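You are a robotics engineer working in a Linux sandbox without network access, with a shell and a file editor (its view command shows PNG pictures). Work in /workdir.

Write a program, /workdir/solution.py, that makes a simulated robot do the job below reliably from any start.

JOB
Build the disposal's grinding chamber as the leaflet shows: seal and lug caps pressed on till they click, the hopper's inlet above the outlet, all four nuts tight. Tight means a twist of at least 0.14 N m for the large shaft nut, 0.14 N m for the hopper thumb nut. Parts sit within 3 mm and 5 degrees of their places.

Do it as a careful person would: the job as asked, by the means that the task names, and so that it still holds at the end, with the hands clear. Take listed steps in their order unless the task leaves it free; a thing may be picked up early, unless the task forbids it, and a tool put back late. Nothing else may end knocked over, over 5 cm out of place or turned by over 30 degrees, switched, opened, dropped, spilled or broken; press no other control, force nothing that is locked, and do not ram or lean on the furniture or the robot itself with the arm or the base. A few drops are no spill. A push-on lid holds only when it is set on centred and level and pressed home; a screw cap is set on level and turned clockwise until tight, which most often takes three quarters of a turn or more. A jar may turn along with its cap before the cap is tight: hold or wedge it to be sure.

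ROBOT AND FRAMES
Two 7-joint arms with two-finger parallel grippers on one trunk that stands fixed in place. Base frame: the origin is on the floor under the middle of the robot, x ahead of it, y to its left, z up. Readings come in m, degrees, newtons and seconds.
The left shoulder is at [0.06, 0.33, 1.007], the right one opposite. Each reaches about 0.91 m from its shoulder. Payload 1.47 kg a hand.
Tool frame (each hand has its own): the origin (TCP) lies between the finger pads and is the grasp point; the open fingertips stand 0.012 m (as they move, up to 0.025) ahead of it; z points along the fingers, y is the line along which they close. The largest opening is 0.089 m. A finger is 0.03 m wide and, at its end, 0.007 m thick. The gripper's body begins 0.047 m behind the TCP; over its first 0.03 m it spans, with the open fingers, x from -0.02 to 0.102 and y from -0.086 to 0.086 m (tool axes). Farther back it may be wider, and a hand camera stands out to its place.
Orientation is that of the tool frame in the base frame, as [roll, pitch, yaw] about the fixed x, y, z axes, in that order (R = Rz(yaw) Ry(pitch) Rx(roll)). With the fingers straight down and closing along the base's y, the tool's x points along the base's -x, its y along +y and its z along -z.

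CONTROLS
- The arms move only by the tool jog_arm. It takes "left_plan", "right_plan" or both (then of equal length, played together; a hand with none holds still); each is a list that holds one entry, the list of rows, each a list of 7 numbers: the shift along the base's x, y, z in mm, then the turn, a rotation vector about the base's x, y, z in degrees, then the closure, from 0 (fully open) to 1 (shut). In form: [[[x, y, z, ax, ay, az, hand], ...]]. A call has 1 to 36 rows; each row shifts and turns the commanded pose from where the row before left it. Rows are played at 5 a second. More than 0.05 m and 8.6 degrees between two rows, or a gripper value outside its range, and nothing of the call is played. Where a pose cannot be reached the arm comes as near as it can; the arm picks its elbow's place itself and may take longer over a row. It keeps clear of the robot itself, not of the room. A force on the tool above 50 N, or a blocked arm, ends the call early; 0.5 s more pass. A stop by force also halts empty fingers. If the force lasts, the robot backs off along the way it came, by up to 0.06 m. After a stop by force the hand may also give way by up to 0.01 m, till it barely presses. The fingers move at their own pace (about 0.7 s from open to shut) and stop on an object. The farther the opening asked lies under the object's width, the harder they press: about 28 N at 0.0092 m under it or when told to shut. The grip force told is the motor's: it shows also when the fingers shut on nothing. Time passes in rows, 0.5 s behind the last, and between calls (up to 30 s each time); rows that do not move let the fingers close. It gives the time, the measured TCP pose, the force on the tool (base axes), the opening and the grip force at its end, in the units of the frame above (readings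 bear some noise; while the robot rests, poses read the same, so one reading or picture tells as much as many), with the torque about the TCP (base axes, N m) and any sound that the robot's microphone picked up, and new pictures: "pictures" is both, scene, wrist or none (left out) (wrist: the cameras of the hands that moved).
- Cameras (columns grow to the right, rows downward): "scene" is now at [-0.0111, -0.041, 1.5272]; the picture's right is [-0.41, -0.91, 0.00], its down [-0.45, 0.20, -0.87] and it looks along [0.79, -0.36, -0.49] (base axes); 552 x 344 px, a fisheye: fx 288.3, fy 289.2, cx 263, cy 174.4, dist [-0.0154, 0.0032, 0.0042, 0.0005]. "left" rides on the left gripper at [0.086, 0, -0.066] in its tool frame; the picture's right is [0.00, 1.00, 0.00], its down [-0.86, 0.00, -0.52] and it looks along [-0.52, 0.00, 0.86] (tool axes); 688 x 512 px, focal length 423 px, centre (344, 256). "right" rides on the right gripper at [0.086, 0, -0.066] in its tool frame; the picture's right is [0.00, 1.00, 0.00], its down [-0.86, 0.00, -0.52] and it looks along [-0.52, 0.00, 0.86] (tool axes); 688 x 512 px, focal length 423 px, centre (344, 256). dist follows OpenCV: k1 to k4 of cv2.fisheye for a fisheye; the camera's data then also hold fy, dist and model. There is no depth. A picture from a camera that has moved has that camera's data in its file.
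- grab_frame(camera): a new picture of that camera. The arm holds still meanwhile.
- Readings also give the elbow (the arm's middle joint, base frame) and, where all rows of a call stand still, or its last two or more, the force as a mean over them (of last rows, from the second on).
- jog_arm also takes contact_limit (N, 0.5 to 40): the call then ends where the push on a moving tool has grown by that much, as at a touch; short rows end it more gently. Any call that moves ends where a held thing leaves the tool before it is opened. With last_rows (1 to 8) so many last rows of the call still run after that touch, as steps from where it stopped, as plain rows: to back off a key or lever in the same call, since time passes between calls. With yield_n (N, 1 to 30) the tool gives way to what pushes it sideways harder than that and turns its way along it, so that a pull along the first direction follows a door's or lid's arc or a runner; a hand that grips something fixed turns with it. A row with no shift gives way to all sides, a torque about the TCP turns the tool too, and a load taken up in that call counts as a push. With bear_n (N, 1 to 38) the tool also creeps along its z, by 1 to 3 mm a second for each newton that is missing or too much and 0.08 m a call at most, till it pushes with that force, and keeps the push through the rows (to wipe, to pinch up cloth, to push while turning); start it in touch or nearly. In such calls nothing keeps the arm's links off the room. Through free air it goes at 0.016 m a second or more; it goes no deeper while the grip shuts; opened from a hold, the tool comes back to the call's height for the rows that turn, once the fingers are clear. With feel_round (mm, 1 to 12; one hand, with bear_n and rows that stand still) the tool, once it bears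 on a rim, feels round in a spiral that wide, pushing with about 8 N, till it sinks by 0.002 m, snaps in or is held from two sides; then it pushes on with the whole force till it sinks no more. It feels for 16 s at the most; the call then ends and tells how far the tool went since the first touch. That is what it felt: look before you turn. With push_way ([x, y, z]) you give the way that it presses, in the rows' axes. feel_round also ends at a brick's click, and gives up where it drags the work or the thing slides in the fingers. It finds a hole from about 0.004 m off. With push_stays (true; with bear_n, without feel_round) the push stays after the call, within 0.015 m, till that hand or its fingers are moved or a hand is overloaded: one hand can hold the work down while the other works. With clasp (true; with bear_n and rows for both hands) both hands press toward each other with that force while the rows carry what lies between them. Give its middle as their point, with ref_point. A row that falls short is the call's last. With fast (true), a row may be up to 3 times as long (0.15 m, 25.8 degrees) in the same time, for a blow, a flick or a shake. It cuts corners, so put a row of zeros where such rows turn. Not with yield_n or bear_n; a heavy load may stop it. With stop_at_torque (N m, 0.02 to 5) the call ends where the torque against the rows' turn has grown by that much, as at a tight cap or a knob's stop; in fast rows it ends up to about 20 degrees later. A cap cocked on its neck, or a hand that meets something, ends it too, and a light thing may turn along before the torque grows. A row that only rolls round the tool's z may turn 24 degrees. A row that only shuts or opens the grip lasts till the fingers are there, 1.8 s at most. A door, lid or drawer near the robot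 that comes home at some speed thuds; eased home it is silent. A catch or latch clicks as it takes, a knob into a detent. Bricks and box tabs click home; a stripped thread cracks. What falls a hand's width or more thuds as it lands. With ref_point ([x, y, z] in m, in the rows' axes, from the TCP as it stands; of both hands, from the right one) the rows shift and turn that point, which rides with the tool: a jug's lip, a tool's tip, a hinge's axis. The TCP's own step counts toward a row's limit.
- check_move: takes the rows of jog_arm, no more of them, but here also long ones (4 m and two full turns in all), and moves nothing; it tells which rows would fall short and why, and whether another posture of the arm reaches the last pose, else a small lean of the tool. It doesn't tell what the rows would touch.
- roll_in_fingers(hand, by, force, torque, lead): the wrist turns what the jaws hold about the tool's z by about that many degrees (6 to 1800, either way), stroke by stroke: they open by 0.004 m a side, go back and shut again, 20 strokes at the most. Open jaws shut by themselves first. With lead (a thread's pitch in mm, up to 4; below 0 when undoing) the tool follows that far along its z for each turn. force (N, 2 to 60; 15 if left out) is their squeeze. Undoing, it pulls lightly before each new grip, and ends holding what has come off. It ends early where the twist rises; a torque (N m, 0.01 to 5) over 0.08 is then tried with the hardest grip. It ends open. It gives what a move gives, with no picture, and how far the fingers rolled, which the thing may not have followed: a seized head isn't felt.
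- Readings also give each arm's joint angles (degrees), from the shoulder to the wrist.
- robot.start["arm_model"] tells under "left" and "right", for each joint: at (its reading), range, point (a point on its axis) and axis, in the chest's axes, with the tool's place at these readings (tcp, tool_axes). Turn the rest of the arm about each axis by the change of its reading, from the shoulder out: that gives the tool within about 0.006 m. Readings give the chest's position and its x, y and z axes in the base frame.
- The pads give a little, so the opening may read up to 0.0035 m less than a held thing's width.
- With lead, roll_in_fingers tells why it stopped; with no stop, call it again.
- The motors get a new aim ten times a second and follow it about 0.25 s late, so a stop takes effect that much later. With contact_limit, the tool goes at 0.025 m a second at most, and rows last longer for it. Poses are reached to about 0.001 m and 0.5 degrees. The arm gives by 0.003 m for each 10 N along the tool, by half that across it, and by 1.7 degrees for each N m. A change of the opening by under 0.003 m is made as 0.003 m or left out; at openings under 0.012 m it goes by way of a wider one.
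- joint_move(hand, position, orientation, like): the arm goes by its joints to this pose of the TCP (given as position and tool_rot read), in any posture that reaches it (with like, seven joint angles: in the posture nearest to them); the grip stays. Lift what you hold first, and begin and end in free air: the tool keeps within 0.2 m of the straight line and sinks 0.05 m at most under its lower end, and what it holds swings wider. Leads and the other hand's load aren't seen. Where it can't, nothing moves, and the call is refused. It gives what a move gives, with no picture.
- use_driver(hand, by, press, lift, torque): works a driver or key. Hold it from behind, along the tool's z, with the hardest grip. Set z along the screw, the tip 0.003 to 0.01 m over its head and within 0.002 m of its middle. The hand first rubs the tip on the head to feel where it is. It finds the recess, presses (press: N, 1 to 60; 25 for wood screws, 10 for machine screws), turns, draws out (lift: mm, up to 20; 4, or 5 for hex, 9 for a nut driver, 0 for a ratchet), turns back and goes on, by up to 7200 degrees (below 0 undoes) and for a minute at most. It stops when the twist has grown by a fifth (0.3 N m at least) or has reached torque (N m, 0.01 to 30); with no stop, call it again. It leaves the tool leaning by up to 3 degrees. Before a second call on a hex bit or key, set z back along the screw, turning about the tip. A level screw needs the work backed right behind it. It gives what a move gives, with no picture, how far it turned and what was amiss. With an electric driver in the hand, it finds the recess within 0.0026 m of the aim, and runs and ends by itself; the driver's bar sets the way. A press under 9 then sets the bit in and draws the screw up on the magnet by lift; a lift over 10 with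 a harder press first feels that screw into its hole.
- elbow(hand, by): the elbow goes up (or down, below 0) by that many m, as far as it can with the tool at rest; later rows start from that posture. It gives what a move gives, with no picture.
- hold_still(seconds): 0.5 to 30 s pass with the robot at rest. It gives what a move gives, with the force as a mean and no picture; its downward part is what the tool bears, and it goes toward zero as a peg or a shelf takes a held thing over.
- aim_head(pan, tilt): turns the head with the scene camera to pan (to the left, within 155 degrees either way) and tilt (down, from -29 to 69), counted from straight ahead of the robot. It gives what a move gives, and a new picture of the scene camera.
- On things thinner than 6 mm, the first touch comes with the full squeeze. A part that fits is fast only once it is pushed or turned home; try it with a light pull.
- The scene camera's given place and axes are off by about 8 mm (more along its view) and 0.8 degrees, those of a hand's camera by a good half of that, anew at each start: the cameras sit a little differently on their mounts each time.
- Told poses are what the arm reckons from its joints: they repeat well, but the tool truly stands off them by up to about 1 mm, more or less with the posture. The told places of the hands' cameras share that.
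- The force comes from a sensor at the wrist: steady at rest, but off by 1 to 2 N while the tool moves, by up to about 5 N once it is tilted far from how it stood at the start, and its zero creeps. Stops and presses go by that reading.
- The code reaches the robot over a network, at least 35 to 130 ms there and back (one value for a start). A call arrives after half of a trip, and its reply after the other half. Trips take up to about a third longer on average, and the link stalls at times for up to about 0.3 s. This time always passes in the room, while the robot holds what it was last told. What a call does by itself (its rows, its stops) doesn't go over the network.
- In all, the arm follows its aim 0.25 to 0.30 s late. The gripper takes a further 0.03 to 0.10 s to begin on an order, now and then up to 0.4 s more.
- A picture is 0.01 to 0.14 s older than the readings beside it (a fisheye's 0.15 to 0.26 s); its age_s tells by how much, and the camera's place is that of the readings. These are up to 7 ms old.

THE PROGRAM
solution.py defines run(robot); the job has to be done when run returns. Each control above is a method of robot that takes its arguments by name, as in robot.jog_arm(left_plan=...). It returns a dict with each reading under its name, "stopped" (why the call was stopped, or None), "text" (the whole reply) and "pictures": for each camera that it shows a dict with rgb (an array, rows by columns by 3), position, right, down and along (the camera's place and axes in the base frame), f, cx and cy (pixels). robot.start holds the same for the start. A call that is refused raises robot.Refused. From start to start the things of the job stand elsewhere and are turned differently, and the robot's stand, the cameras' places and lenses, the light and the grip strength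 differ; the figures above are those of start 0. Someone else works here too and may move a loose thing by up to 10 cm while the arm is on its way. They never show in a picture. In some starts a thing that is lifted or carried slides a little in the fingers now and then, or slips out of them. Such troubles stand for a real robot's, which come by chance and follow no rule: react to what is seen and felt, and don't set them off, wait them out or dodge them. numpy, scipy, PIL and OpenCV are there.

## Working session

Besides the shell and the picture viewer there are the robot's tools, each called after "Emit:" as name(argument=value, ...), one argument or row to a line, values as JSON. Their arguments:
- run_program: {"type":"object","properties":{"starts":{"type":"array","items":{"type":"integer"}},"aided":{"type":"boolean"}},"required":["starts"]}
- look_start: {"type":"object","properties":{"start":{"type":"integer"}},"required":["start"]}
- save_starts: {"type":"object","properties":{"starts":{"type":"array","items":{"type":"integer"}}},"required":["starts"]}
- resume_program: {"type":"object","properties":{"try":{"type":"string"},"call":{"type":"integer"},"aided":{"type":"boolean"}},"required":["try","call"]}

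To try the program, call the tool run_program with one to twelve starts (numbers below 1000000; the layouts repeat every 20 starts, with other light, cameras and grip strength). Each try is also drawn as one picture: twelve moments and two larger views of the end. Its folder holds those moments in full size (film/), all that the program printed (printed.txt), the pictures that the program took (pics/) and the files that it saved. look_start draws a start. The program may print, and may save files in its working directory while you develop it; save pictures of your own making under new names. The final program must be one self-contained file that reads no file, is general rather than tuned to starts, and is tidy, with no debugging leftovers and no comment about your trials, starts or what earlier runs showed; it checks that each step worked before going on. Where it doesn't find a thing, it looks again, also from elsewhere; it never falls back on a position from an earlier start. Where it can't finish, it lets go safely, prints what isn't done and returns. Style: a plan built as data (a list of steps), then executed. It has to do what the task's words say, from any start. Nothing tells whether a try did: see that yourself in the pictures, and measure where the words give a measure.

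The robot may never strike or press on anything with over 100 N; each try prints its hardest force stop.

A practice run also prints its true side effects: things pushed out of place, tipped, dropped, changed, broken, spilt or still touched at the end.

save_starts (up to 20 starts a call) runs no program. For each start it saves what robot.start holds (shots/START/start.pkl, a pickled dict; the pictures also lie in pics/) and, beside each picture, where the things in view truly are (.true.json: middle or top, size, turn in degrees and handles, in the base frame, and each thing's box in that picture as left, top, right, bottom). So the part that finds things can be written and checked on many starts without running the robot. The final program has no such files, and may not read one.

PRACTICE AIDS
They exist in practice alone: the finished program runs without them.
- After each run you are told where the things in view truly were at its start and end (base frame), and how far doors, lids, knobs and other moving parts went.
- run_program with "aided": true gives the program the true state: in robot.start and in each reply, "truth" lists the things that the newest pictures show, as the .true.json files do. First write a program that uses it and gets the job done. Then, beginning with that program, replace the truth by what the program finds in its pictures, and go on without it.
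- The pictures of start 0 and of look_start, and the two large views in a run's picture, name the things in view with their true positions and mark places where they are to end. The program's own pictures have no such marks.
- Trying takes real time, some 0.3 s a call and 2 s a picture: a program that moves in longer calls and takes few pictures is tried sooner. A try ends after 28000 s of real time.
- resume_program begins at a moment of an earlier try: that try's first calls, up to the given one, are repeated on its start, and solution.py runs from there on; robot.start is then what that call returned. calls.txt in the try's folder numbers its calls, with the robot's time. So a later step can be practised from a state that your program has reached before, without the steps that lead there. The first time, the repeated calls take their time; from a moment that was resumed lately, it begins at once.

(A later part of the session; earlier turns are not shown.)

```bash
cd /workdir && cat src/f_work.py
```

```text
# ---------------------------------------------------------------- moving parts about

REACH_MARGIN = 8.0
HOVER = 8.0
SLIDE = 1.3                     # a part that seems to have moved this far in the fingers is put down and taken anew


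def grasp(grip, azimuth, lean, side=0):
    """The pose of the tool on a part, in the part's frame."""
    axes, lean = attitude(azimuth, lean), np.radians(lean)
    end = side * grip.offset * axes[:, 1] + (grip.tips + FINGER * np.sin(lean)) * UP + 4 * np.tan(lean) * heading(azimuth)
    return frame(end - fingertips(grip.width) * axes[:, 2], axes)


@dataclass
class Route:
    """How to take a part to a pose: the tool's pose on the part, in the part's frame, when it takes it and when it lets go."""
    cost: float
    arm: Arm = None
    take: np.ndarray = None
    give: np.ndarray = None


class Mover(Bench):
    def strain(self, arm, tools, opening, lift, obstacles):
        """How awkward each pose of the tool is; infinite where it can't be reached or the hand has no room."""
        tools = np.array(tools)
        joints, fine = arm.solve(tools)
        fine &= arm.reaches([shifted(t, lift * UP + REACH_MARGIN * heading(arm.radial(t[:3, 3]))) for t in tools])
        costs = np.full(len(tools), np.inf)
        if fine.any():
            tools, roll = tools[fine], abs(joints[fine, 6])
            gaps = self.clearance(hand_kind(round(opening), True).shape, [shifted(t, 2.5 * UP) for t in tools], obstacles, 4.0)
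            aside = arm.outward * (tools[:, :3, :3] @ WRIST) @ heading(arm.radial(tools[0, :3, 3]) + 90)
            costs[fine] = np.where(gaps > 1.5, 3 * (4 - gaps), np.inf) + 0.02 * roll + 0.1 * (roll - 120).clip(0) + 0.1 * aside.clip(0)
        return costs

    def route(self, part, goal, lift, most_lean, facing=None, start=None):
        """The easiest way to take a part to the goal pose. `facing` names the arms that may, and their azimuths there."""
        grip, start = part.kind.grip, part.pose if start is None else start
        starts = np.arange(0, 360, grip.step)
        others, opening, best = self.things(part), grip.wide, Route(np.inf)
        for arm in facing or self.arms:
            if max(norm(pose[:2, 3] - arm.shoulder[:2]) for pose in (start, goal)) > 880:
                continue
            ends = np.array([facing[arm] - yaw_of(goal)]) if facing else starts
            misfit = np.where(abs(wrap(starts[:, None] - ends, part.kind.period)) > 1, np.inf, 0) if part.kind.period else 0
            for lean in np.arange(0, most_lean + 1, 5):
                base = lean + 40 * (not arm.calibrated) + 20 * (arm is not self.nearest_arm(start[:3, 3]))
                for side in ((-1, 1) if grip.offset else (0,)) if base < best.cost else ():
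                    takes, gives = ([grasp(grip, a, lean, side) for a in angles] for angles in (starts, ends))
                    taking = self.strain(arm, start @ takes, opening, 40, [*others, Thing(part.kind, start)])
                    if np.isfinite(taking).any():
                        costs = base + misfit + taking[:, None] + self.strain(arm, goal @ gives, opening - 2, lift, others)
                        i, j = np.unravel_index(costs.argmin(), costs.shape)
                        if costs[i, j] < best.cost:
                            best = Route(costs[i, j], arm, takes[i], gives[j])
        return best

    def free_spots(self, part):
        """Places on the trays where a part can be set down, the easiest to reach first."""
        spots = [apply(tray.pose, np.array([x, y, TRAY_FLOOR])) for tray in self.trays
                 for x in range(-90, 91, 30) for y in range(-120, 121, 30)]
        if part.shape.radius > 55:
            spots += [apply(tray.pose, RACK) for tray in self.trays if tray.kind is HOPPER_TRAY]
        room = Shape(Round(min(part.shape.radius, 70) + 2, 2, 30), Round(min(part.shape.radius + 25, 70), 9, 30))
        spots = [spot for spot in spots if self.clearance(room, level(spot), self.things(part))[0] > 0
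                 and all(norm(spot[:2] - other.place[:2]) > part.shape.radius + 15 for other in self.loose if other is not part)]
        return sorted(spots, key=lambda spot: norm(spot - self.nearest_arm(spot).shoulder) + 0.3 * norm(spot - part.place))

    def prepare(self, part, goal, lift, facing):
        """A route for a part to the goal. If no one grasp will do, the part is first set down nearer."""
        if not (route := self.route(part, goal, lift, part.kind.grip.lean, facing)).arm:
            stage, first = self.staging(part, goal, lift, facing)
            self.pick(part, first)
            self.set_down(first.arm, stage)
            if not (route := self.route(part, goal, lift, part.kind.grip.lean, facing)).arm:
                raise Trouble(f"the {part.kind.name} is out of reach")
        if not route.arm.calibrated:
            self.calibrate(route.arm, self.motor)
        return route

    def staging(self, part, goal, lift, facing):
        spots = self.free_spots(part)
        for spot in spots[:3] + spots[3::6]:
            options = []
            for yaw in np.arange(0, part.kind.period or 1, 30):
                stage = level(spot, yaw_of(goal) + yaw)
                if self.clearance(part.shape, shifted(stage, 2 * UP), self.things(part))[0] > 1:
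                    onward = self.route(part, goal, lift, part.kind.grip.lean, facing, stage)
                    if onward.arm and (first := self.route(part, stage, 40, 25)).arm:
                        options.append((first.cost + onward.cost, stage, first))
            if options:
                return min(options, key=lambda option: option[0])[1:]
        raise Trouble(f"the {part.kind.name} is out of reach")

    def spot(self, part, view, reach):
        """Updates the pose of a loose part that should be about where it was."""
        yaw = yaw_of(part.pose)
        found = self.detect(part.kind, view, part.place, reach, but=(part,), yaws=yaw + np.arange(-6, 7, 3) * bool(part.kind.period))
        if not found or abs(wrap(yaw_of(found.pose) - yaw)) > 15:
            raise Trouble(f"the {part.kind.name} is no longer where it was")
        print("  spot", (found.place - part.place).round(2), round(wrap(yaw_of(found.pose) - yaw), 1), round(found.score, 2))  # dbg
        part.pose = found.pose

    def pick(self, part, route):
        arm, grip = route.arm, part.kind.grip
        print("PICK", part.kind.name, arm.side, "cost", round(route.cost, 1), "lean", round(180 - tilt_of(route.take)), "az", round(yaw_of(part.pose @ route.take)), float(arm.readings["clock"]))  # dbg
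        height = part.shape.high - grip.tips + 14
        self.travel(arm, self.aloft(arm, part.pose @ route.take), grip.wide)
        self.spot(part, arm.look(), 12)
        arm.glide(shifted(part.pose @ route.take, max(height, 40) * UP))
        arm.feel(shifted(part.pose @ route.take, height * UP), 4)
        self.spot(part, arm.look(), 8)
        goal = part.pose @ route.take
        if not arm.feel(shifted(goal, (height - 10) * UP), 4) and arm.feel(goal):
            print("  touched", (arm.pose[:3, 3] - goal[:3, 3]).round(1))  # dbg
            arm.rise(1.0)
        if arm.pose[2, 3] > goal[2, 3] + 4:
            raise Trouble(f"the fingers don't get round the {part.kind.name}")
        self.shut(arm, grip)
        arm.load, arm.hold = part, inv(shifted(goal, (arm.pose[2, 3] - goal[2, 3]) * UP)) @ goal @ inv(route.give)
        arm.taken = None
        self.gauge(arm, arm.look())
        arm.rise(40)
        self.gauge(arm, arm.look())

    def gauge(self, arm, view):
        """Measures how the part sits in the fingers, and checks that it has not slid in them."""
        part, axes = arm.load, spin(yaw_of(arm.pose) * UP)
        if not arm.grips:
            raise Trouble(f"the {part.kind.name} has slipped out of the fingers")
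        squashed = arm.pose @ np.diag([1, arm.opening / part.kind.grip.width if part.kind.grip.soft else 1, 1, 1])
        slack = [2, 0.5, 0, 0.3, 0.3, 2 * bool(part.kind.period)]
        seen = fit(part.kind, squashed @ arm.hold, [view], slack, self.things(part), (5, 4, 3, 2, 1.5, 1, 1), axes)
        hold = inv(squashed) @ seen.pose
        hold = frame(hold[:3, 3], spin(unspin(hold[:3, :3])))
        arm.taken = arm.taken or Thing(part.kind, hold, seen.score)
        print("  firm", (hold[:3, 3] - arm.taken.place).round(1), round(norm(unspin(hold[:3, :3] @ arm.hold[:3, :3].T)), 1), round(seen.score, 2))  # dbg
        if seen.score < max(0.35, 0.7 * arm.taken.score) or norm(hold[:3, 3] - arm.taken.place) > SLIDE:
            raise Trouble(f"the {part.kind.name} has slid in the fingers")
        part.pose, arm.hold = arm.pose @ hold, hold

    def shut(self, arm, grip):
        """Shuts the fingers, and checks that what they hold has the right width."""
        for more in (0, 3):
            arm.open_to(grip.width - grip.squeeze - more)
            arm.settle()
            if arm.grips:
                break
        print("  grip", round(arm.opening, 1), arm.reading("finger_force"), arm.reading("force"))  # dbg
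        if not (arm.grips and -2.8 - 4 * grip.soft < arm.opening - grip.width < 2.8):
            arm.open_to(grip.wide)
            raise Trouble("it is not between the fingers")

    def take_hold(self, arm, tool, grip):
        """Lowers the open fingers round something that is on the motor, and shuts them."""
        if arm.feel(tool, 3) and arm.pose[2, 3] > tool[2, 3] + 3:
            raise Trouble("the fingers don't get round it")
        self.shut(arm, grip)

    def let_go(self, arm, grip, height=30.0):
        arm.load = None
        arm.open_to(grip.wide - 2)
        arm.rise(height, 6)

    def set_down(self, arm, pose):
        part, goal = arm.load, pose @ inv(arm.hold)
        self.travel(arm, shifted(goal, 40 * UP))
        arm.glide(shifted(goal, 20 * UP), 6)
        arm.feel(shifted(goal, -3 * UP))
        self.let_go(arm, part.kind.grip)
        part.pose = pose

    def put_aside(self, arm):
        """Sets the held part down on a free spot that the hand can reach as it holds it."""
        part = arm.load
        poses = [level(spot, yaw_of(part.pose) + turn) for spot in self.free_spots(part) for turn in range(0, 360, 30)]
        poses = [pose for pose in poses if self.clearance(part.shape, shifted(pose, 2 * UP), self.things(part))[0] > 1]
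        costs = self.strain(arm, [pose @ inv(arm.hold) for pose in poses], arm.opening + 10, 40, self.things(part)) if poses else []
        if not np.isfinite(costs).any():
            raise Trouble(f"there is no room to put the {part.kind.name} down")
        self.set_down(arm, poses[(costs + [0.05 * apart(pose, part.pose) for pose in poses]).argmin()])

    def free_hand(self, arm):
        """Draws the hand straight up from what it was at, and puts down what it still holds."""
        arm.settle()
        if not (arm.load and arm.grips):
            arm.load = None
            arm.open_to(arm.opening + 8)
        if arm.feel(self.aloft(arm, arm.pose), 4, 9) and arm.load:
            self.let_go(arm, arm.load.kind.grip)
        if arm.load:
            self.put_aside(arm)
```

```bash
cd /workdir && cat src/g_build.py
```

```text
# ---------------------------------------------------------------- screwing a nut on

SNUG, ENOUGH, TIGHT = 0.11, 0.16, 0.2     # N m; the job asks for 0.14
GIVE = 0.06                     # mm that the hand yields between strokes for each newton that pushes it aside


class Wrench:
    """A hand that turns a nut on its thread, stroke by stroke between two azimuths."""

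    def __init__(self, arm, grip, pitch, seat, height, low, high):
        self.arm, self.grip, self.pitch = arm, grip, pitch
        self.seat, self.height = seat, height       # the height of the seat, and that of the nut over it as its turns tell
        self.middle, self.span = (low + high) / 2, high - low
        self.wide = grip.width + 5

    def roll(self, angle, opening):
        count = int(abs(angle) / 23) + 1
        return [self.arm.row(self.pitch * angle / count / 360 * UP, angle / count * UP, opening)] * count + [self.arm.row(opening=opening)]

    def wind_back(self):
        arm = self.arm
        level_with_nut = self.seat + max(0, self.height) + self.grip.tips + fingertips(self.grip.width)
        shift = [*arm.reading("force")[:2] * GIVE, level_with_nut - arm.pose[2, 3]]
        return [arm.row(opening=self.wide), arm.row(shift, opening=self.wide),
                *self.roll(self.span / 2 - wrap(yaw_of(arm.pose) - self.middle), self.wide)]

    def run_down(self):
        """Makes a few quick strokes, and tells whether the nut has come snug."""
        arm = self.arm
        arm.asked = self.grip.width - 4
        rows, onward = self.wind_back(), [arm.row(), *self.roll(-self.span, arm.asked)]
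        again = [arm.row(opening=self.wide), *self.roll(self.span, self.wide), *onward]
        repeats = (ROWS - 1 - len(rows) - len(onward)) // len(again)
        stopped = arm.play([*rows, *onward, *again * repeats, arm.row()], stop_at_torque=SNUG)
        print(f"[{self.height:.1f} M{arm.reading('moment')[2]:.2f} F{norm(arm.reading('force')):.0f}]" if stopped else ".", end="")  # dbg
        if stopped and "torque" not in stopped:
            raise Trouble(stopped)
        if not stopped and not arm.grips:
            raise Trouble("the nut is not between the fingers")
        self.height -= self.pitch * self.span * (repeats + 1) / (1 + bool(stopped)) / 360
        return bool(stopped)

    def tighten(self):
        """Turns on in small steps, and tells the greatest twist that was read at rest."""
        arm = self.arm
        arm.play(self.wind_back())
        zero, most = arm.reading("moment")[2], 0.0
        arm.open_to(self.grip.width - 12)
        print("{", end="")  # dbg
        for _ in range(int(min(self.span, 60) / 3)):
            arm.play([arm.row(turn=-3 * UP)])
            most = max(most, arm.reading("moment")[2] - zero)
            print(round(100 * (arm.reading("moment")[2] - zero)), end=" ")  # dbg
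            if most >= TIGHT:
                break
        print("}", end="")  # dbg
        return most

    def screw(self):
        self.arm.play([self.arm.row(-0.5 * UP), *self.roll(-self.span, self.arm.asked)], stop_at_torque=2 * SNUG)
        while self.height > -6 * self.pitch:
            if self.run_down():
                for wanted in (TIGHT, TIGHT, ENOUGH, ENOUGH):
                    if (twist := self.tighten()) >= wanted:
                        print(" stroke", round(self.span))  # dbg
                        return
                    if twist < SNUG / 2:
                        break
        raise Trouble("the nut does not get tight")


# ---------------------------------------------------------------- the steps

SEATED = 2.5                    # the job allows 3
SHAFT_GRIP = Grip(12.4, 12, slack=16)


@dataclass
class Survey:
    """Find a tray to one side of the motor, and its parts."""
    side: float
    tray: Kind
    parts: list
    attempts = 2

    def __str__(self):
        return f"finding the {self.tray.name}"

    def do(self, builder):
        builder.survey(self.side, self.tray, self.parts)


@dataclass
class Chore:
    """Something that is done to the motor as a whole."""
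    text: str
    do: object
    attempts = 3

    def __str__(self):
        return self.text


@dataclass
class Mount:
    """Put a part on. Heights count from its seat, which is given in the frame of the motor or of the fitted `guide`."""
    kind: Kind
    seat: np.ndarray
    entry: float                # the height at which it begins to slide over something
    rests: float = 0.0          # the height up to which it may stay before it is pressed, screwed or let fall
    guide: Kind = MOTOR
    snaps: float = 0.0          # the force with which it is pressed on till it clicks
    pitch: float = 0.0          # of its thread
    drop: float = 0.0           # the height at which the fingers have to let it go
    blind: bool = False         # whether it hides its seat, which is then looked at beforehand
    attempts = 8

    def __str__(self):
        return f"fitting a {self.kind.name}"

    def do(self, builder):
        builder.mount(self)


class Builder(Mover):
    def __init__(self, robot):
        super().__init__(robot)
        self.home = None                        # where the motor stood, if it has been drawn nearer
        self.part, self.fast = None, False      # the part that is being fitted, and whether it needs no more pressing or screwing

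    def carry_out(self, step):
        """Does a step. After a mishap it frees the hand, looks where things are now, and goes on from there."""
        for attempt in range(step.attempts):
            try:
                if attempt:
                    self.recover(step)
                return step.do(self)
            except Trouble as trouble:
                print(f"While {step}: {trouble}.")
        raise Trouble("it went wrong too often")

    def release(self, step):
        """Frees the hand that was at work. A part that is down on its seat stays there."""
        if arm := self.active:
            if arm.load and self.over_seat(step) and self.height(step) <= step.rests + 2:
                arm.load = None
            self.free_hand(arm)

    def recover(self, step):
        self.release(step)
        near = self.part and apart(self.part.pose, self.seat(step)) < 60
        if self.motor:
            self.relocate(self.motor, self.arms[1])
        if self.part and not (near and self.locate(self.arms[1], step)):
            self.relocate(self.part)

    def withdraw(self, step):
        try:
            self.release(step)
            self.clear_hands()
        except Trouble as trouble:
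            print(f"The hands are not clear: {trouble}.")

    # where the part is to go

    def guide(self, step):
        return next(thing for thing in (self.motor, *self.fitted) if thing.kind is step.guide)

    def seat(self, step):
        guide = self.guide(step)
        return (guide.pose if guide.kind.period else frame(guide.place, self.motor.pose[:3, :3])) @ step.seat

    def height(self, step):
        return self.part.place[2] - self.seat(step)[2, 3]

    def over_seat(self, step):
        return apart(self.part.pose, self.seat(step)) < SEATED

    def seated(self, step):
        return self.fast and self.over_seat(step) and self.height(step) < SEATED + step.drop

    def examine(self, thing, view, turns=(0,)):
        """A thing that has hardly moved, as a picture shows it; it may have made one of the turns."""
        slack, others = [1, 1, 0.5, 0, 0, 2 * bool(thing.kind.period)], self.things(thing)
        starts = [thing.pose @ level(yaw=turn) for turn in turns] + search(thing.kind, view, thing.place, 6, [yaw_of(thing.pose)])
        return max((fit(thing.kind, pose, [view], slack, others, (4, 3, 2, 1.5, 1, 1)) for pose in starts), key=lambda seen: seen.score)

    def track(self, guide, view):
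        """Updates the pose of the motor or a fitted part from a picture, and tells whether it is still about where it was."""
        seen = self.examine(guide, view, (-7, -3.5, 0, 3.5, 7) if guide.kind is FLYWHEEL else (0,))
        print("  track", guide.kind.name.split()[-1], (seen.place - guide.place).round(1), round(wrap(yaw_of(seen.pose) - yaw_of(guide.pose)), 1), round(seen.score, 2))  # dbg
        if seen.score < 0.4:
            return False
        riders = {MOTOR: self.fitted, FLYWHEEL: [t for t in self.fitted if t.kind in (LUG, CAP)]}.get(guide.kind, [])
        for rider in riders:
            rider.pose = seen.pose @ inv(guide.pose) @ rider.pose
        guide.pose = seen.pose
        return True

    def sight(self, guide, view):
        if not self.track(guide, view):
            raise Trouble(f"the {guide.kind.name} is no longer where it was")

    def locate(self, arm, step):
        """Looks for the part on or over its seat, from several sides if need be, and tells whether it is there."""
        part, tilt = self.part, 5 * bool(step.drop)
        slack = [0.5, 0.5, 4, tilt, tilt, 3 * bool(part.kind.period)]
        for turn in (None, 0, 60, -60):
            view = arm.look() if turn is None else self.overlook(arm, self.seat(step)[:3, 3], 230, turn)
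            self.track(self.guide(step), view)
            seat = self.seat(step)
            for height in np.arange(0, step.entry, 5):
                seen = fit(part.kind, shifted(seat, height * UP), [view], slack, self.things(part), (5, 4, 3, 2, 1.5, 1, 1))
                if seen.score > 0.5 and apart(seen.pose, seat) < SEATED:
                    print("  CONFIRM", turn or "", (seen.place - seat[:3, 3]).round(1), round(wrap(yaw_of(seen.pose) - yaw_of(seat)), 1), round(tilt_of(seen.pose), 1) or "", round(seen.score, 2))  # dbg
                    part.pose = seen.pose
                    return True
        return False

    # fitting a part

    def mount(self, step):
        if not self.part:
            self.part = min((t for t in self.loose if t.kind is step.kind), key=lambda t: apart(t.pose, self.motor.pose))
            self.fast = not (step.pitch or step.snaps)
        if not self.seated(step) and not (self.locate(self.put_on(step), step) and self.seated(step)):
            raise Trouble("it does not show on its seat")
        self.part.pose = level(self.part.place - self.height(step) * UP, yaw_of(self.part.pose))
        self.loose.remove(self.part)
        self.fitted.append(self.part)
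        self.part = None

    def put_on(self, step):
        """Brings the part onto its seat, makes it fast and lets go. Returns the arm that did it."""
        part, strokes = self.part, self.strokes(step) if step.pitch else {}
        facing = {arm: high for arm, (_, high) in strokes.items()}
        goal, lift = shifted(self.seat(step), step.drop * UP), step.entry + HOVER - step.drop
        arm = (self.take_again if self.over_seat(step) else self.fetch)(step, goal, lift, facing)
        if not self.over_seat(step) or self.height(step) > step.rests + 2:
            self.insert(arm, step)
        if step.pitch:
            arm.load = None
            Wrench(arm, step.kind.grip, step.pitch, self.seat(step)[2, 3], self.height(step), *strokes[arm]).screw()
        if step.snaps:
            self.press(arm, step)
        self.fast = True
        self.let_go(arm, part.kind.grip)
        return arm

    def fetch(self, step, goal, lift, facing):
        route = self.prepare(self.part, goal, lift, facing)
        if step.blind:
            self.travel(route.arm, shifted(goal @ route.give, (lift + 20) * UP), step.kind.grip.wide)
            self.sight(self.guide(step), route.arm.look())
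        self.pick(self.part, route)
        return route.arm

    def take_again(self, step, goal, lift, facing):
        """Takes hold of a part that is on the way down to its seat."""
        grip, route = step.kind.grip, self.route(self.part, goal, lift, step.kind.grip.lean, facing, goal)
        if not (arm := route.arm):
            raise Trouble("it is out of reach")
        height = self.height(step)
        self.travel(arm, shifted(self.seat(step) @ route.give, max(step.entry + HOVER, height + 20) * UP), grip.wide - 2)
        self.track(self.guide(step), arm.look())
        self.take_hold(arm, shifted(self.seat(step) @ route.give, height * UP), grip)
        arm.load, arm.hold, arm.taken, arm.clicked = self.part, inv(route.give), None, False
        arm.settle()
        return arm

    def insert(self, arm, step):
        def lower(limit):
            arm.feel(shifted(arm.pose, (step.drop - 3 - self.height(step)) * UP), 1.8, limit)

        arm.clicked = False
        self.travel(arm, shifted(self.seat(step), (step.entry + HOVER) * UP) @ inv(arm.hold))
        for _ in range(2):
            self.gauge(arm, view := arm.look())
            if not step.blind:
                self.sight(self.guide(step), view)
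            tool = self.seat(step) @ inv(arm.hold)
            arm.glide(shifted(tool, (step.entry + 3) * UP), 4)
            arm.feel(shifted(tool, (step.drop - 3) * UP), 1.8)
            print("  down", (self.part.place - self.seat(step)[:3, 3]).round(1), round(arm.reading("force")[2]))  # dbg
            if self.height(step) > step.rests + 1:
                lower(6)
                print("  again", (self.part.place - self.seat(step)[:3, 3]).round(1), round(arm.reading("force")[2]))  # dbg
            if self.height(step) > step.rests + 2 and arm.grips:
                arm.play([arm.row()] * 3, bear_n=8, feel_round=3, push_way=[0, 0, -1])
                print("  FELT", (self.part.place - self.seat(step)[:3, 3]).round(1), arm.reading("force"))  # dbg
                lower(4)
            missed = step.blind and self.height(step) < step.rests / 2 - 2
            if self.height(step) <= step.rests + 2 and arm.grips and not missed:
                return
            arm.feel(shifted(arm.pose, (step.entry + HOVER - self.height(step)) * UP), 3, 9)
        raise Trouble("it does not go on")

    def press(self, arm, step):
        """Presses the held part on till it clicks. A soft one is let go and pressed on its top."""
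        grip = step.kind.grip
        if grip.soft:
            self.let_go(arm, grip, step.kind.shape.high + 4)
            arm.open_to(grip.width - 15)
        start = arm.pose
        for more in (0, 5, 10):
            arm.feel(shifted(start, -40 * UP), 1.5, step.snaps + more)
            print("  press", more, arm.clicked, round(arm.pose[2, 3] - self.seat(step)[2, 3] - fingertips(arm.opening), 1), round(arm.reading("force")[2]))  # dbg
            if grip.soft or not arm.clicked:
                arm.glide(start, 3)
            if arm.clicked:
                return
        raise Trouble("it does not click")

    def strokes(self, step):
        """For each arm that can turn a nut on its seat, the azimuths between which it can."""
        seat, grip, strokes = self.seat(step), step.kind.grip, {}
        for arm in self.arms:
            azimuths = arm.radial(seat[:3, 3]) + np.arange(-178, 179, 4)
            tools = [frame(seat[:3, 3]) @ grasp(grip, azimuth, 0) for azimuth in azimuths]
            free = np.isfinite(self.strain(arm, tools, grip.wide - 2, step.entry + HOVER, self.things(self.part)))
            runs = np.flatnonzero(np.diff(np.r_[0, free, 0])).reshape(-1, 2)
            if len(runs) and np.diff(runs).max() > 4:
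                first, last = runs[np.diff(runs).argmax()]
                middle, half = (azimuths[first] + azimuths[last - 1]) / 2, min(57, (azimuths[last - 1] - azimuths[first]) / 2)
                strokes[arm] = middle - half, middle + half
        if not strokes:
            raise Trouble("no hand has room to turn it")
        return strokes

    def true_up(self):
        """Turns the flywheel, which has play on its shaft, back by a cap, and then each lug by itself."""
        (wheel,), caps, lugs = ([t for t in self.fitted if t.kind is kind] for kind in (FLYWHEEL, CAP, LUG))
        arm = self.arms[1]
        for _ in range(5):
            view = self.overlook(arm, wheel.place, 200, wrap(yaw_of(self.motor.pose) + 90 - arm.radial(wheel.place), 180))
            self.sight(self.motor, view)
            self.sight(wheel, view)
            for lug in lugs:
                lug.pose = self.examine(lug, view, range(-12, 13, 6)).pose
            askew = {t: wrap(yaw_of(t.pose) - yaw_of(self.motor.pose), t.kind.period) for t in (wheel, *lugs)}
            print("  askew", np.round(list(askew.values()), 1))  # dbg
            if not (thing := next((t for t in askew if abs(askew[t]) > 2.2), None)):
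                return
            self.twiddle(arm, min(caps, key=lambda cap: apart(cap.pose, arm.pose)) if thing is wheel else thing, thing.place, -askew[thing])
        raise Trouble("they stay askew")

    def twiddle(self, arm, part, pivot, angle):
        """Takes hold of a fitted part and turns it about a pivot."""
        grip = part.kind.grip
        tools = [level(part.place, yaw_of(self.motor.pose if part.kind is CAP else part.pose)) @ grasp(grip, azimuth, 0) for azimuth in (0, 180)]
        tool = tools[self.strain(arm, tools, grip.wide, 30, self.things()).argmin()]
        self.travel(arm, shifted(tool, 35 * UP), grip.wide)
        self.take_hold(arm, tool, grip)
        arm.glide(level(pivot, angle) @ level(-pivot) @ arm.pose, 1)
        self.let_go(arm, grip)

    # the motor as a whole

    def needs(self, motor):
        """The arms and the places of their tools that are the hardest to reach, for a pose of the motor."""
        nuts = [(self.arms[1], motor @ stud @ shifted(grasp(THUMB_NUT.grip, 0, 0), 35 * UP)) for stud in STUDS]
        arm = self.nearest_arm(next(t for t in self.loose if t.kind is GASKET).place)
        return nuts + [(arm, frame(motor[:3, 3] + 45 * UP) @ grasp(GASKET.grip, arm.radial(motor[:3, 3]) - 90, 0, 1))]

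    def comfortable(self, motors, margin):
        fine = np.ones(len(motors), bool)
        for column in zip(*map(self.needs, motors)):
            arm = column[0][0]
            places = [pose[:3, 3] + (REACH_MARGIN + margin) * heading(arm.radial(pose[:3, 3])) for _, pose in column]
            fine &= arm.reaches([frame(place, attitude(arm.radial(place))) for place in places])
        return fine

    def draw_motor(self):
        """Pulls the motor by its shaft until the hands reach all its studs."""
        for _ in range(3):
            if self.comfortable([self.motor.pose], 2)[0]:
                return
            back = bearing(-self.motor.place)
            shifts = np.array([far * heading(back + aside) for far in range(15, 181, 5) for aside in range(-60, 61, 6)])
            shifts = shifts[self.comfortable([shifted(self.motor.pose, shift) for shift in shifts], 10)]
            if not len(shifts):
                break
            base = Shape(*[solid for solid in MOTOR.shape.solids if solid.rough])
            gaps = np.min([self.clearance(base, [shifted(self.motor.pose, share * shift + 8 * UP) for shift in shifts],
                                          self.things(self.motor), 8) for share in (0.5, 1)], 0)
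            best = (norm(shifts, axis=1) + 15 * (8 - gaps)).argmin()
            print("DRAW", shifts[best].round(), gaps[best].round())  # dbg
            self.pull(self.arms[1], shifts[best])
        raise Trouble("the motor's studs are out of reach")

    def pull(self, arm, shift):
        grip = SHAFT_GRIP
        tools = [frame(self.motor.place) @ grasp(grip, bearing(shift) + side * turn, lean)
                 for lean in range(0, 31, 5) for turn in (90, 105, 120, 135) for side in (-1, 1)]
        costs = self.strain(arm, tools, grip.wide, 50, self.things()) + np.arange(len(tools))
        if not np.isfinite(costs).any():
            raise Trouble("the motor is out of reach")
        on_shaft = inv(self.motor.pose) @ tools[costs.argmin()]
        self.travel(arm, shifted(self.motor.pose @ on_shaft, 50 * UP), grip.wide)
        self.sight(self.motor, arm.look())
        self.take_hold(arm, self.motor.pose @ on_shaft, grip)
        self.home = self.motor.place if self.home is None else self.home
        arm.glide(shifted(arm.pose, shift * (1 + 2 / norm(shift))), 4)
        self.let_go(arm, grip, 50)
        self.move_motor(shifted(self.motor.pose, shift))
        self.relocate(self.motor, arm)
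        print("  motor", (self.motor.place - self.home).round(1), round(yaw_of(self.motor.pose), 1))  # dbg

    def return_motor(self):
        for _ in range(3):
            if self.home is None or norm(way := (self.home - self.motor.place) * (1, 1, 0)) < 25:
                return
            print("RETURN", way.round(1), round(yaw_of(self.motor.pose), 1))  # dbg
            self.push(way / norm(way), norm(way))
        raise Trouble("the motor is not back in its place")

    def push(self, ahead, distance):
        """Pushes the motor with shut fingers, low on its body so that it can't tip, and without bearing down on it."""
        point = self.motor.place + (55 - FLANGE) * UP - 70 * ahead
        tools = [frame(point - fingertips(0) * axes[:, 2], axes) for axes in (attitude(bearing(ahead), lean) for lean in range(55, 86, 2))]
        costs = {arm: sum(self.strain(arm, [shifted(tool, -back * ahead) for tool in tools], 0, 0, self.things()) for back in (5, 55))
                 for arm in self.arms}
        arm = min(costs, key=lambda arm: costs[arm].min() + 20 * (arm is not self.active))
        if not np.isfinite(costs[arm]).any():
            raise Trouble("no hand has room to push the motor")
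        touch = tools[costs[arm].argmin()]
        print("   lean", arm.side, round(180 - tilt_of(touch)), np.isfinite(costs[arm]).sum(), costs[arm].min().round())  # dbg
        self.travel(arm, shifted(touch, -55 * ahead), 0)
        if arm.feel(shifted(touch, 15 * ahead), 4):
            start, zero = arm.pose, arm.reading("force")
            print("  touch", (arm.pose[:3, 3] - touch[:3, 3]).round(1), end=" ")  # dbg
            for _ in range(int(distance / 5) + 2):
                force = arm.reading("force") - zero
                print(f"{force @ ahead:.0f}/{force[2]:.0f}", end=" ")  # dbg
                if norm(force) > 30 or arm.play([arm.row(5 * ahead + np.clip(0.15 * (force[2] + 2), -1, 1) * UP)]):
                    break
            self.move_motor(shifted(self.motor.pose, apart(arm.pose, start) * ahead))
        for _ in range(2):
            arm.play(arm.rows_to(shifted(arm.pose, -30 * ahead), 8))
        self.relocate(self.motor, arm)
        print("  back", (self.motor.place - self.home).round(1), round(yaw_of(self.motor.pose), 1))  # dbg

    def clear_hands(self):
        for arm in self.arms:
            self.rest(arm)


# ---------------------------------------------------------------- the plan

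PLAN = [
    Chore("finding the motor", Builder.find_motor),
    Survey(-90, PARTS_TRAY, [RING, FLYWHEEL, SEAL, SPACER, SHAFT_NUT, CAP, CAP, LUG, LUG, THUMB_NUT, THUMB_NUT, THUMB_NUT]),
    Survey(90, HOPPER_TRAY, [GASKET, HOPPER]),
    Chore("drawing the motor within reach", Builder.draw_motor),
    Mount(SEAL, level(), entry=50, rests=9, snaps=30),
    Mount(SPACER, level(9 * UP), entry=41),
    Mount(FLYWHEEL, level(19 * UP), entry=31),
    Mount(SHAFT_NUT, level(40 * UP), entry=10, rests=8.5, pitch=1.25),
    *[Mount(LUG, shifted(pin, 4 * UP), entry=15, guide=FLYWHEEL) for pin in PINS],
    *[Mount(CAP, shifted(pin, 13.5 * UP), entry=5.5, rests=2.5, guide=FLYWHEEL, snaps=16) for pin in PINS],
    Chore("truing up the flywheel and its lugs", Builder.true_up),
    Mount(RING, level(), entry=51),
    Mount(GASKET, level(), entry=51, rests=32.5, drop=32, guide=RING),
    Mount(HOPPER, level(8 * UP), entry=43, blind=True),
    *[Mount(THUMB_NUT, shifted(stud, 13 * UP), entry=13, rests=7, pitch=1.0, blind=True) for stud in STUDS],
    Chore("pushing the motor back to its place", Builder.return_motor),
    Chore("clearing the hands", Builder.clear_hands),
]


def run(robot):
    builder = Builder(robot)
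    for number, step in enumerate(PLAN):
        try:
            builder.carry_out(step)
        except Trouble as trouble:
            print(f"Stopped while {step}: {trouble}.")
            print("Not done: " + "; ".join(map(str, PLAN[number:])) + ".")
            builder.withdraw(step)
            return
    print("The grinding chamber is built.")
```

```bash
cd /workdir && cat dev/lib.py dev/calls.py dev/x_log.py dev/o.sh dev/ed.py dev/build.py; ls runs | tail -14; ls runs/025_start40; sh dev/o.sh 025_start44 200 | tail -40
```

```text
import sys,glob,json,pickle,time,os
src=''.join(open(f).read() for f in sorted(glob.glob('/workdir/src/[a-z]_*.py')))
exec(compile(src,'solution.py','exec'))
from PIL import Image,ImageDraw
np.set_printoptions(precision=2,suppress=True,linewidth=180)
def pic(f):
    j=json.load(open(f.replace('.png','.json')));j['rgb']=cv2.imread(f)[...,::-1].copy();return j
CAM=frame((86,0,-66),Rotation.from_matrix(np.array([[0,1,0],[-.855,0,-.5185],[-.5185,0,.855]]).T).as_matrix())
def view(f,mount=np.eye(4),w=None):
    v=View(pic(f),mount);v.name=f
    if 'scene' not in f:
        v.tool=v.told@inv(CAM)
        if w is not None: v.hand=Thing(hand_kind(w),v.tool)
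    return v
def mnt(c): return frame(c[:3],spin(c[3:]))
R1=mnt([2.36,.5,6.1,-.32,.03,-.12]);L1=mnt([4.6,1.9,-3.5,-.22,-.46,.28])
def overlay(v,things,s=3,others=(),rough=True,crop=True,size=600,gamma=.7):
    im=cv2.resize(((v.rgb/255.)**gamma*255).astype(np.uint8),None,fx=s,fy=s,interpolation=cv2.INTER_CUBIC);U=[]
    for t in things:
        P,W=t.shape.edges(apply(inv(t.pose),v.eye),rough);P=apply(t.pose,P);W=W@t.pose[:3,:3].T;k=v.shows(P,[o for o in (*others,*things) if o is not t])
        if not k.any(): continue
        n,f,c=v.nearest_edges(P[k],W[k],1);uv=v.project(P[k]);U.append(uv)
        for p,o,w in zip(uv,norm(f-uv,axis=1),c): cv2.circle(im,tuple(np.round(((p+.5)*s-.5)*16).astype(int)),18,(0,255,0) if o<.8 and w>.4 else (255,0,255),-1,cv2.LINE_AA,4)
    im=Image.fromarray(im)
    if crop and U:
        uv=np.concatenate(U);c=(uv.max(0)+uv.min(0))/2*s;h=(uv.max(0)-uv.min(0)).max()*s/2+8*s
        im=im.crop((c[0]-h,c[1]-h,c[0]+h,c[1]+h)).resize((size,size),Image.LANCZOS)
    else: im=im.resize((size,int(size*im.height/im.width)),Image.LANCZOS)
    ImageDraw.Draw(im).text((3,3),'/'.join(getattr(v,'name','').split('/')[-3::2]),fill=(255,255,0));return im
def sheet(ims,cols=3,out='/tmp/m.png'):
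    w=max(i.width for i in ims);h=max(i.height for i in ims);M=Image.new('RGB',(w*cols,h*((len(ims)+cols-1)//cols)))
    for k,i in enumerate(ims): M.paste(i,((k%cols)*w,(k//cols)*h))
    M.save(out)
def desc(t): return '%-11s %s yaw %6.1f tilt %4.1f score %.2f'%(t.kind.name,t.place,yaw_of(t.pose),tilt_of(t.pose),t.score)
def tune(build,x,widths=(4,3,3,2,2,1.5,1,1),free=None):
    """build(x)->[(shape,pose,view,others)]; fits the numbers in x"""
    x=dict(x);free=free or list(x)
    def pts(x,keep=None):
        out=[]
        for n,(sh,T,v,oth) in enumerate(build(x)):
            eye=apply(inv(T),v.eye);E=[(apply(s.at,p),w@s.at[:3,:3].T) for s in sh.solids for p,w in s.edges(apply(s.back,eye))]
            P,W=(np.concatenate(c) for c in zip(*E));out.append((P,W,sh,T,v,oth,eye))
        return out
    for w in widths:
        M=[]
        for P,W,sh,T,v,oth,eye in pts(x):
            k=~sh.hides(P,eye)&v.shows(apply(T,P),oth);M.append((k,*v.nearest_edges(apply(T,P[k]),W[k]@T[:3,:3].T,w)))
        def res(x):
            return np.concatenate([((o[4].project(apply(o[3],o[0][m[0]]))-m[2])*m[1]).sum(1) for o,m in zip(pts(x),M)])
        r=res(x);J=[]
        for k in free:
            try: J.append((res({**x,k:x[k]+1e-4})-r)/1e-4)
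            except IndexError: J.append((r-res({**x,k:x[k]-1e-4}))/1e-4)
        J=np.array(J).T;w0=np.concatenate([m[3] for m in M]);dx=np.zeros(len(free))
        for it in range(5):
            ww=w0/(1+((r+J@dx)/(.6*w))**2);dx=-np.linalg.solve((J.T*ww)@J+1e-1*np.eye(len(free)),(J.T*ww)@r)
        for k,d in zip(free,dx): x[k]+=d
    print({k:round(float(v),2) for k,v in x.items()},round(np.mean((abs(r+J@dx)<1)*w0),2));return x
from lib import *
def load(run): return pickle.load(open(f'/workdir/runs/{run}/log.pkl','rb'))
def show(L,a=0,b=9999):
    for e in L:
        if not a<=e["n"]<=b or "reply" not in e or e['n']==0: continue
        k=e['args'];o=e['reply'];h='left' if 'left_plan' in k or k.get('hand')=='left' or k.get('camera')=='left' else 'right'
        if e['name'] in('hold_still','grab_frame'): continue
        rows=k.get(h+'_plan',[[]])[0];T=Rotation.from_euler('xyz',o[h+'_tool_rot'],degrees=True).as_matrix()
        print(e['n'],'%.0f'%o['clock'],e['name'][:5],h[0],len(rows) or '',np.sum(rows,0)[:6].round(1) if rows else '',{a:b for a,b in k.items() if a in('contact_limit','bear_n','feel_round')} or '','->',(1000*np.array(o[h+'_position'])).round(1),'az%.0f'%bearing(T[:,0]),'w%.1f'%(1000*o[h+'_opening']),'F',np.array(o[h+'_force']),'M%.2f'%o[h+'_moment'][2],(o['stopped'] or '')[:110],*[l for l in o['text'].splitlines() if 'heard' in l])
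KINDS={k.name:k for k in (MOTOR,PARTS_TRAY,HOPPER_TRAY,SEAL,SPACER,FLYWHEEL,SHAFT_NUT,LUG,CAP,RING,GASKET,HOPPER,THUMB_NUT)}
def looks(run):
    """(entry, view, things, load) for each picture"""
    L=load(run);files=sorted(glob.glob(f'/workdir/runs/{run}/pics/*_[lr]*.png'))[2:];out=[]
    for e,f in zip([e for e in L if 'state' in e],files):
        s=e['state'];v=view(f,s['mount']);v.hand=Thing(hand_kind(round(s['opening'])),s['tool'])
        T=[Thing(KINDS[n],p) for n,p,_,_ in s['things']];ld=[t for t,x in zip(T,s['things']) if x[2]]
        out.append((e,v,T,ld[0] if ld else None))
    return out
if __name__=='__main__': show(load(sys.argv[1]),*map(int,sys.argv[2:]))
import pickle as _pk, traceback as _tb
_LOG, _B = [], []
def _state(b): return dict(things=[(t.kind.name, t.pose.copy(), any(t is a.load for a in b.arms), t in b.fitted) for t in b.things()], mounts=[(a.mount.copy(), a.calibrated) for a in b.arms], home=b.home)
class _Logged:
    def __init__(s, r): s.r = r; s.start = r.start; s.Refused = r.Refused; s.n = 0; _LOG.append(dict(name='start', n=0, reply=s.slim(r.start)))
    def slim(s, o): return {**o, 'pictures': {k: {a: b for a, b in p.items() if a != 'rgb'} for k, p in (o.get('pictures') or {}).items()}}
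    def __getattr__(s, name):
        def f(**k):
            s.n += 1
            e = dict(name=name, n=s.n, args=k); _LOG.append(e)
            o = getattr(s.r, name)(**k); e['reply'] = s.slim(o)
            if name == 'grab_frame' and _B:
                b = _B[0]; arm = b.arms[k['camera'] == 'right']
                e['state'] = dict(_state(b), mount=arm.mount.copy(), hold=arm.hold.copy(), tool=arm.pose, opening=arm.opening, where=[f.name for f in _tb.extract_stack()[-6:-2]])
            return o
        return f
_RESUME = None
_init = Builder.__init__
def _i(s, r):
    _init(s, r); _B[:] = [s]
    if _RESUME:
        K = {k.name: k for k in globals().values() if isinstance(k, Kind)}
        for n, p, _, fitted in _RESUME['things']:
            t = Thing(K[n], np.array(p))
            if t.kind is MOTOR: s.motor = t
            else: (s.fitted if fitted else s.loose if t.kind.grip else s.trays).append(t)
        for a, (m, c) in zip(s.arms, _RESUME['mounts']): a.mount, a.calibrated = np.array(m), c
        s.home = None if _RESUME['home'] is None else np.array(_RESUME['home'])
Builder.__init__ = _i
_carry = Builder.carry_out
def _c(b, step):
    k = [s is step for s in PLAN].index(True)
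    if _RESUME and k < _RESUME['step']: return
    _LOG.append(dict(name='step', n=b.robot.n, step=k, saved=_state(b)))
    print(f'#{k}@{b.robot.n}', end=' ')
    _carry(b, step)
Builder.carry_out = _c
_run = run
def run(robot):
    try: _run(_Logged(robot))
    finally: _pk.dump(_LOG, open('log.pkl', 'wb'))
import builtins as _bi
_out = open('out.txt', 'w')
def print(*a, **k):
    _bi.print(*a, **k, file=_out, flush=True)
    if str(a[0] if a else '').startswith(('Stopped', 'The ', 'While')): _bi.print(*a, **k)
# compact output of a run
grep -v "spot\|^Not done\|  grip" /workdir/runs/$1/out.txt | sed 's/\[ */[/g; s/  */ /g; s/ \]/]/g; s/stopped in row [0-9]* ([a-z]* hand)://; s/; the commanded.*//; s/CONFIRM/OK/; s/PICK //; s/ cost / c/' | awk '{printf "%s%s", (/^ /?";":"\n"), $0}' | cut -c1-${2:-700}; echo
def sub(f,*pairs):
    f='/workdir/src/'+f;s=open(f).read()
    for a,b in zip(pairs[::2],pairs[1::2]):
        assert a in s,a
        s=s.replace(a,b)
    open(f,'w').write(s)
def cut(f,a,b,new):
    f='/workdir/src/'+f;s=open(f).read();i=s.index(a);j=s.index(b,i+1) if b else len(s);open(f,'w').write(s[:i]+new+s[j:])
import sys,glob
src=''.join(open(f).read() for f in sorted(glob.glob('/workdir/src/[a-z]_*.py')))
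if len(sys.argv)==1: src=''.join(l for l in src.splitlines(True) if not l.rstrip().endswith('# dbg'))
for f in sys.argv[1:]: src+='\n'+open(f).read()
compile(src,'solution.py','exec')
open('/workdir/solution.py','w').write(src.rstrip()+'\n')
024_start7
024_start8
025_start40
025_start42
025_start44
025_start47
025_start48
025_start51
025_start52
025_start53
025_start54
025_start55
025_start56
025_start57
calls.txt
film
film.png
log.pkl
out.txt
pics
printed.txt
solution.py

#0@0 CAL right [-0.8 -2.14 2.84] [0.5 -0.19 0.12] [673.96 -76.4 860.72] 102.77 0.87
#1@25 SURVEY 12 of 12 nut0.99 nut0.98 spacer0.98 seal0.97 nut0.94 nut0.94 cap0.90 flywheel0.89 lug0.89 ring0.88 lug0.88 cap0.86; SURVEY 12 of 12 seal0.98 nut0.96 spacer0.95 nut0.92 nut0.91 flywheel0.9
#2@35 CAL left [4.17 2.25 5.98] [0.32 0.1 0.18] [660.46 239.29 752.02] -0.0 0.93; SURVEY 2 of 2 gasket0.97 hopper0.87; SURVEY 2 of 2 gasket0.95 hopper0.82
#3@83 DRAW [-44. -9. 0.] 8.0; track motor [0.1 -0.2 -0.2] -0.0 0.81; motor [-41. -9.6 0.6] 102.9
#4@100 shaft seal right c0.3 lean 0 az 0 193.5; firm [0. 0. 0.] 0.4 0.72; firm [0.2 -0. 0.] 0.1 0.81; firm [-0.3 -0.2 -0.] 0.2 0.76; track motor [0.1 -0.2 -0.1] 0.1 0.85; down [0.1 0.2 1.4] 0; press 0
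#5@133 shaft spacer right c0.1 lean 0 az -15 248.2; firm [0. 0. 0.] 0.3 0.76; firm [-0.3 0.1 -0.] 0.1 0.74; firm [-0.3 -0.1 -0.] 0.1 0.69; track motor [-0.1 -0.1 0.] -0.0 0.85; down [0. -0.2 0.1] 0; t
#6@162 flywheel right c19.3 lean 15 az -7 287.8; touched [0.1 0.3 2.2]; firm [0. 0. 0.] 0.2 0.92; firm [0.3 0.2 0.1] 0.2 0.91; firm [0.1 -0. 0.] 0.1 0.89; track motor [-0.2 -0.2 0.] -0.1 0.88; down [-
#7@192 shaft nut right c1.3 lean 0 az -30 328.0; firm [0. 0. 0.] 0.2 0.93; firm [0.2 0.1 0.] 0.2 0.97; firm [0.1 -0.1 -0.] 0.1 0.91; track motor [-0. -0. -0.4] 0.0 0.77; down [0.1 -0.3 7.9] -1
........[1.5 M-0.09 F2]{22 } stroke 114; track motor [-0.3 0. 0.1] 0.0 0.82; OK [0.2 0.2 0.4] -0.0 0.84
#8@234 swivel lug right c3.6 lean 0 az 81 445.9; firm [0. 0. 0.] 0.3 0.84; firm [-0.1 0.2 0.] 0.4 0.77; firm [0.6 0.4 0.] 0.4 0.85; track flywheel [0.3 -0.7 1.2] 0.0 0.97; down [-0. 0.3 -1.1] 1; track
#9@263 swivel lug right c3.4 lean 0 az -98 484.9; firm [0. 0. 0.] 0.1 0.84; firm [-0.1 -0. -0.] 0.8 0.81; firm [-0.3 -0.3 -0.] 0.7 0.79; track flywheel [-0.1 0.5 -0.4] -0.0 0.91; down [0.9 0.6 -0.5] 2
#10@292 lug cap right c1.8 lean 0 az -30 523.5; firm [0. 0. 0.] 0.1 0.86; firm [1.2 -0.4 -0.] 0.0 0.73; firm [0.6 -0.4 -0.] 0.1 0.73; track flywheel [-0.2 -0.5 0.9] -0.0 0.97; down [0.5 0.6 0.1] 0; pr
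#11@322 lug cap right c1.8 lean 0 az -30 564.3; firm [0. 0. 0.] 0.1 0.87; firm [0.2 -0.4 -0.] 0.1 0.72; firm [0.4 -0.9 -0.] 0.1 0.77; track flywheel [-0.1 0.6 -0.6] 0.0 0.93; down [0.3 -0.2 0.1] 0; pr
#12@352 track motor [0.3 -0.1 0.4] -0.1 0.88; track flywheel [-0.2 0.2 -0.1] 0.1 0.97; askew [-1.2 -1.9 0.1]
#13@356 grind ring right c14.7 lean 10 az -30 611.3; firm [0. 0. 0.] 0.2 0.88; firm [-0.1 0.1 -0.] 0.3 0.91; firm [0. 0.3 0.] 0.3 0.9; track motor [-0.1 -0.1 0.3] 0.0 0.8; down [0.2 -0.4 0.6] -2; trac
#14@384 body gasket left c7.1 lean 0 az -15 165.6; firm [0. 0. 0.] 0.1 0.68; firm [-0.5 0.2 0.] 0.1 0.68; firm [-0.9 0.3 0.] 0.2 0.68; track ring [0.9 1.5 -0.3] 0.0 0.54; down [-0.3 -0.3 32.8] 0; trac
#15@414 hopper left c21.7 lean 15 az 11 696.8; firm [0. 0. 0.] 0.4 0.85; firm [0.3 0. 0.1] 0.1 0.84; track motor [0.3 1.2 0.5] -0.1 0.85
hopper left c19.5 lean 10 az 103 749.6
While fitting a hopper: the hopper is no longer where it was.; track motor [0.6 1.5 0.4] -0.1 0.85
hopper left c19.5 lean 10 az 103 814.1
While fitting a hopper: the hopper is no longer where it was.; track motor [0.5 1.5 0.4] -0.1 0.83
hopper left c19.5 lean 10 az 103 878.2
While fitting a hopper: the hopper is no longer where it was.; track motor [0.5 1.6 0.2] -0.1 0.84
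hopper left c19.5 lean 10 az 103 941.9
While fitting a hopper: the hopper is no longer where it was.; track motor [0.4 1.4 0.4] -0.1 0.86
hopper left c19.5 lean 10 az 103 1007.2
While fitting a hopper: the hopper is no longer where it was.; track motor [0.5 1.1 0.4] -0.2 0.86
hopper left c19.5 lean 10 az 103 1074.3
While fitting a hopper: the hopper is no longer where it was.; track motor [1. 1.5 0.5] -0.1 0.86
hopper left c19.5 lean 10 az 103 1140.9
While fitting a hopper: the hopper is no longer where it was.; track motor [0.5 1.2 0.4] -0.0 0.84
hopper left c19.5 lean 10 az 103 1207.3
While fitting a hopper: the hopper is no longer where it was.
Stopped while fitting a hopper: it went wrong too often.
```

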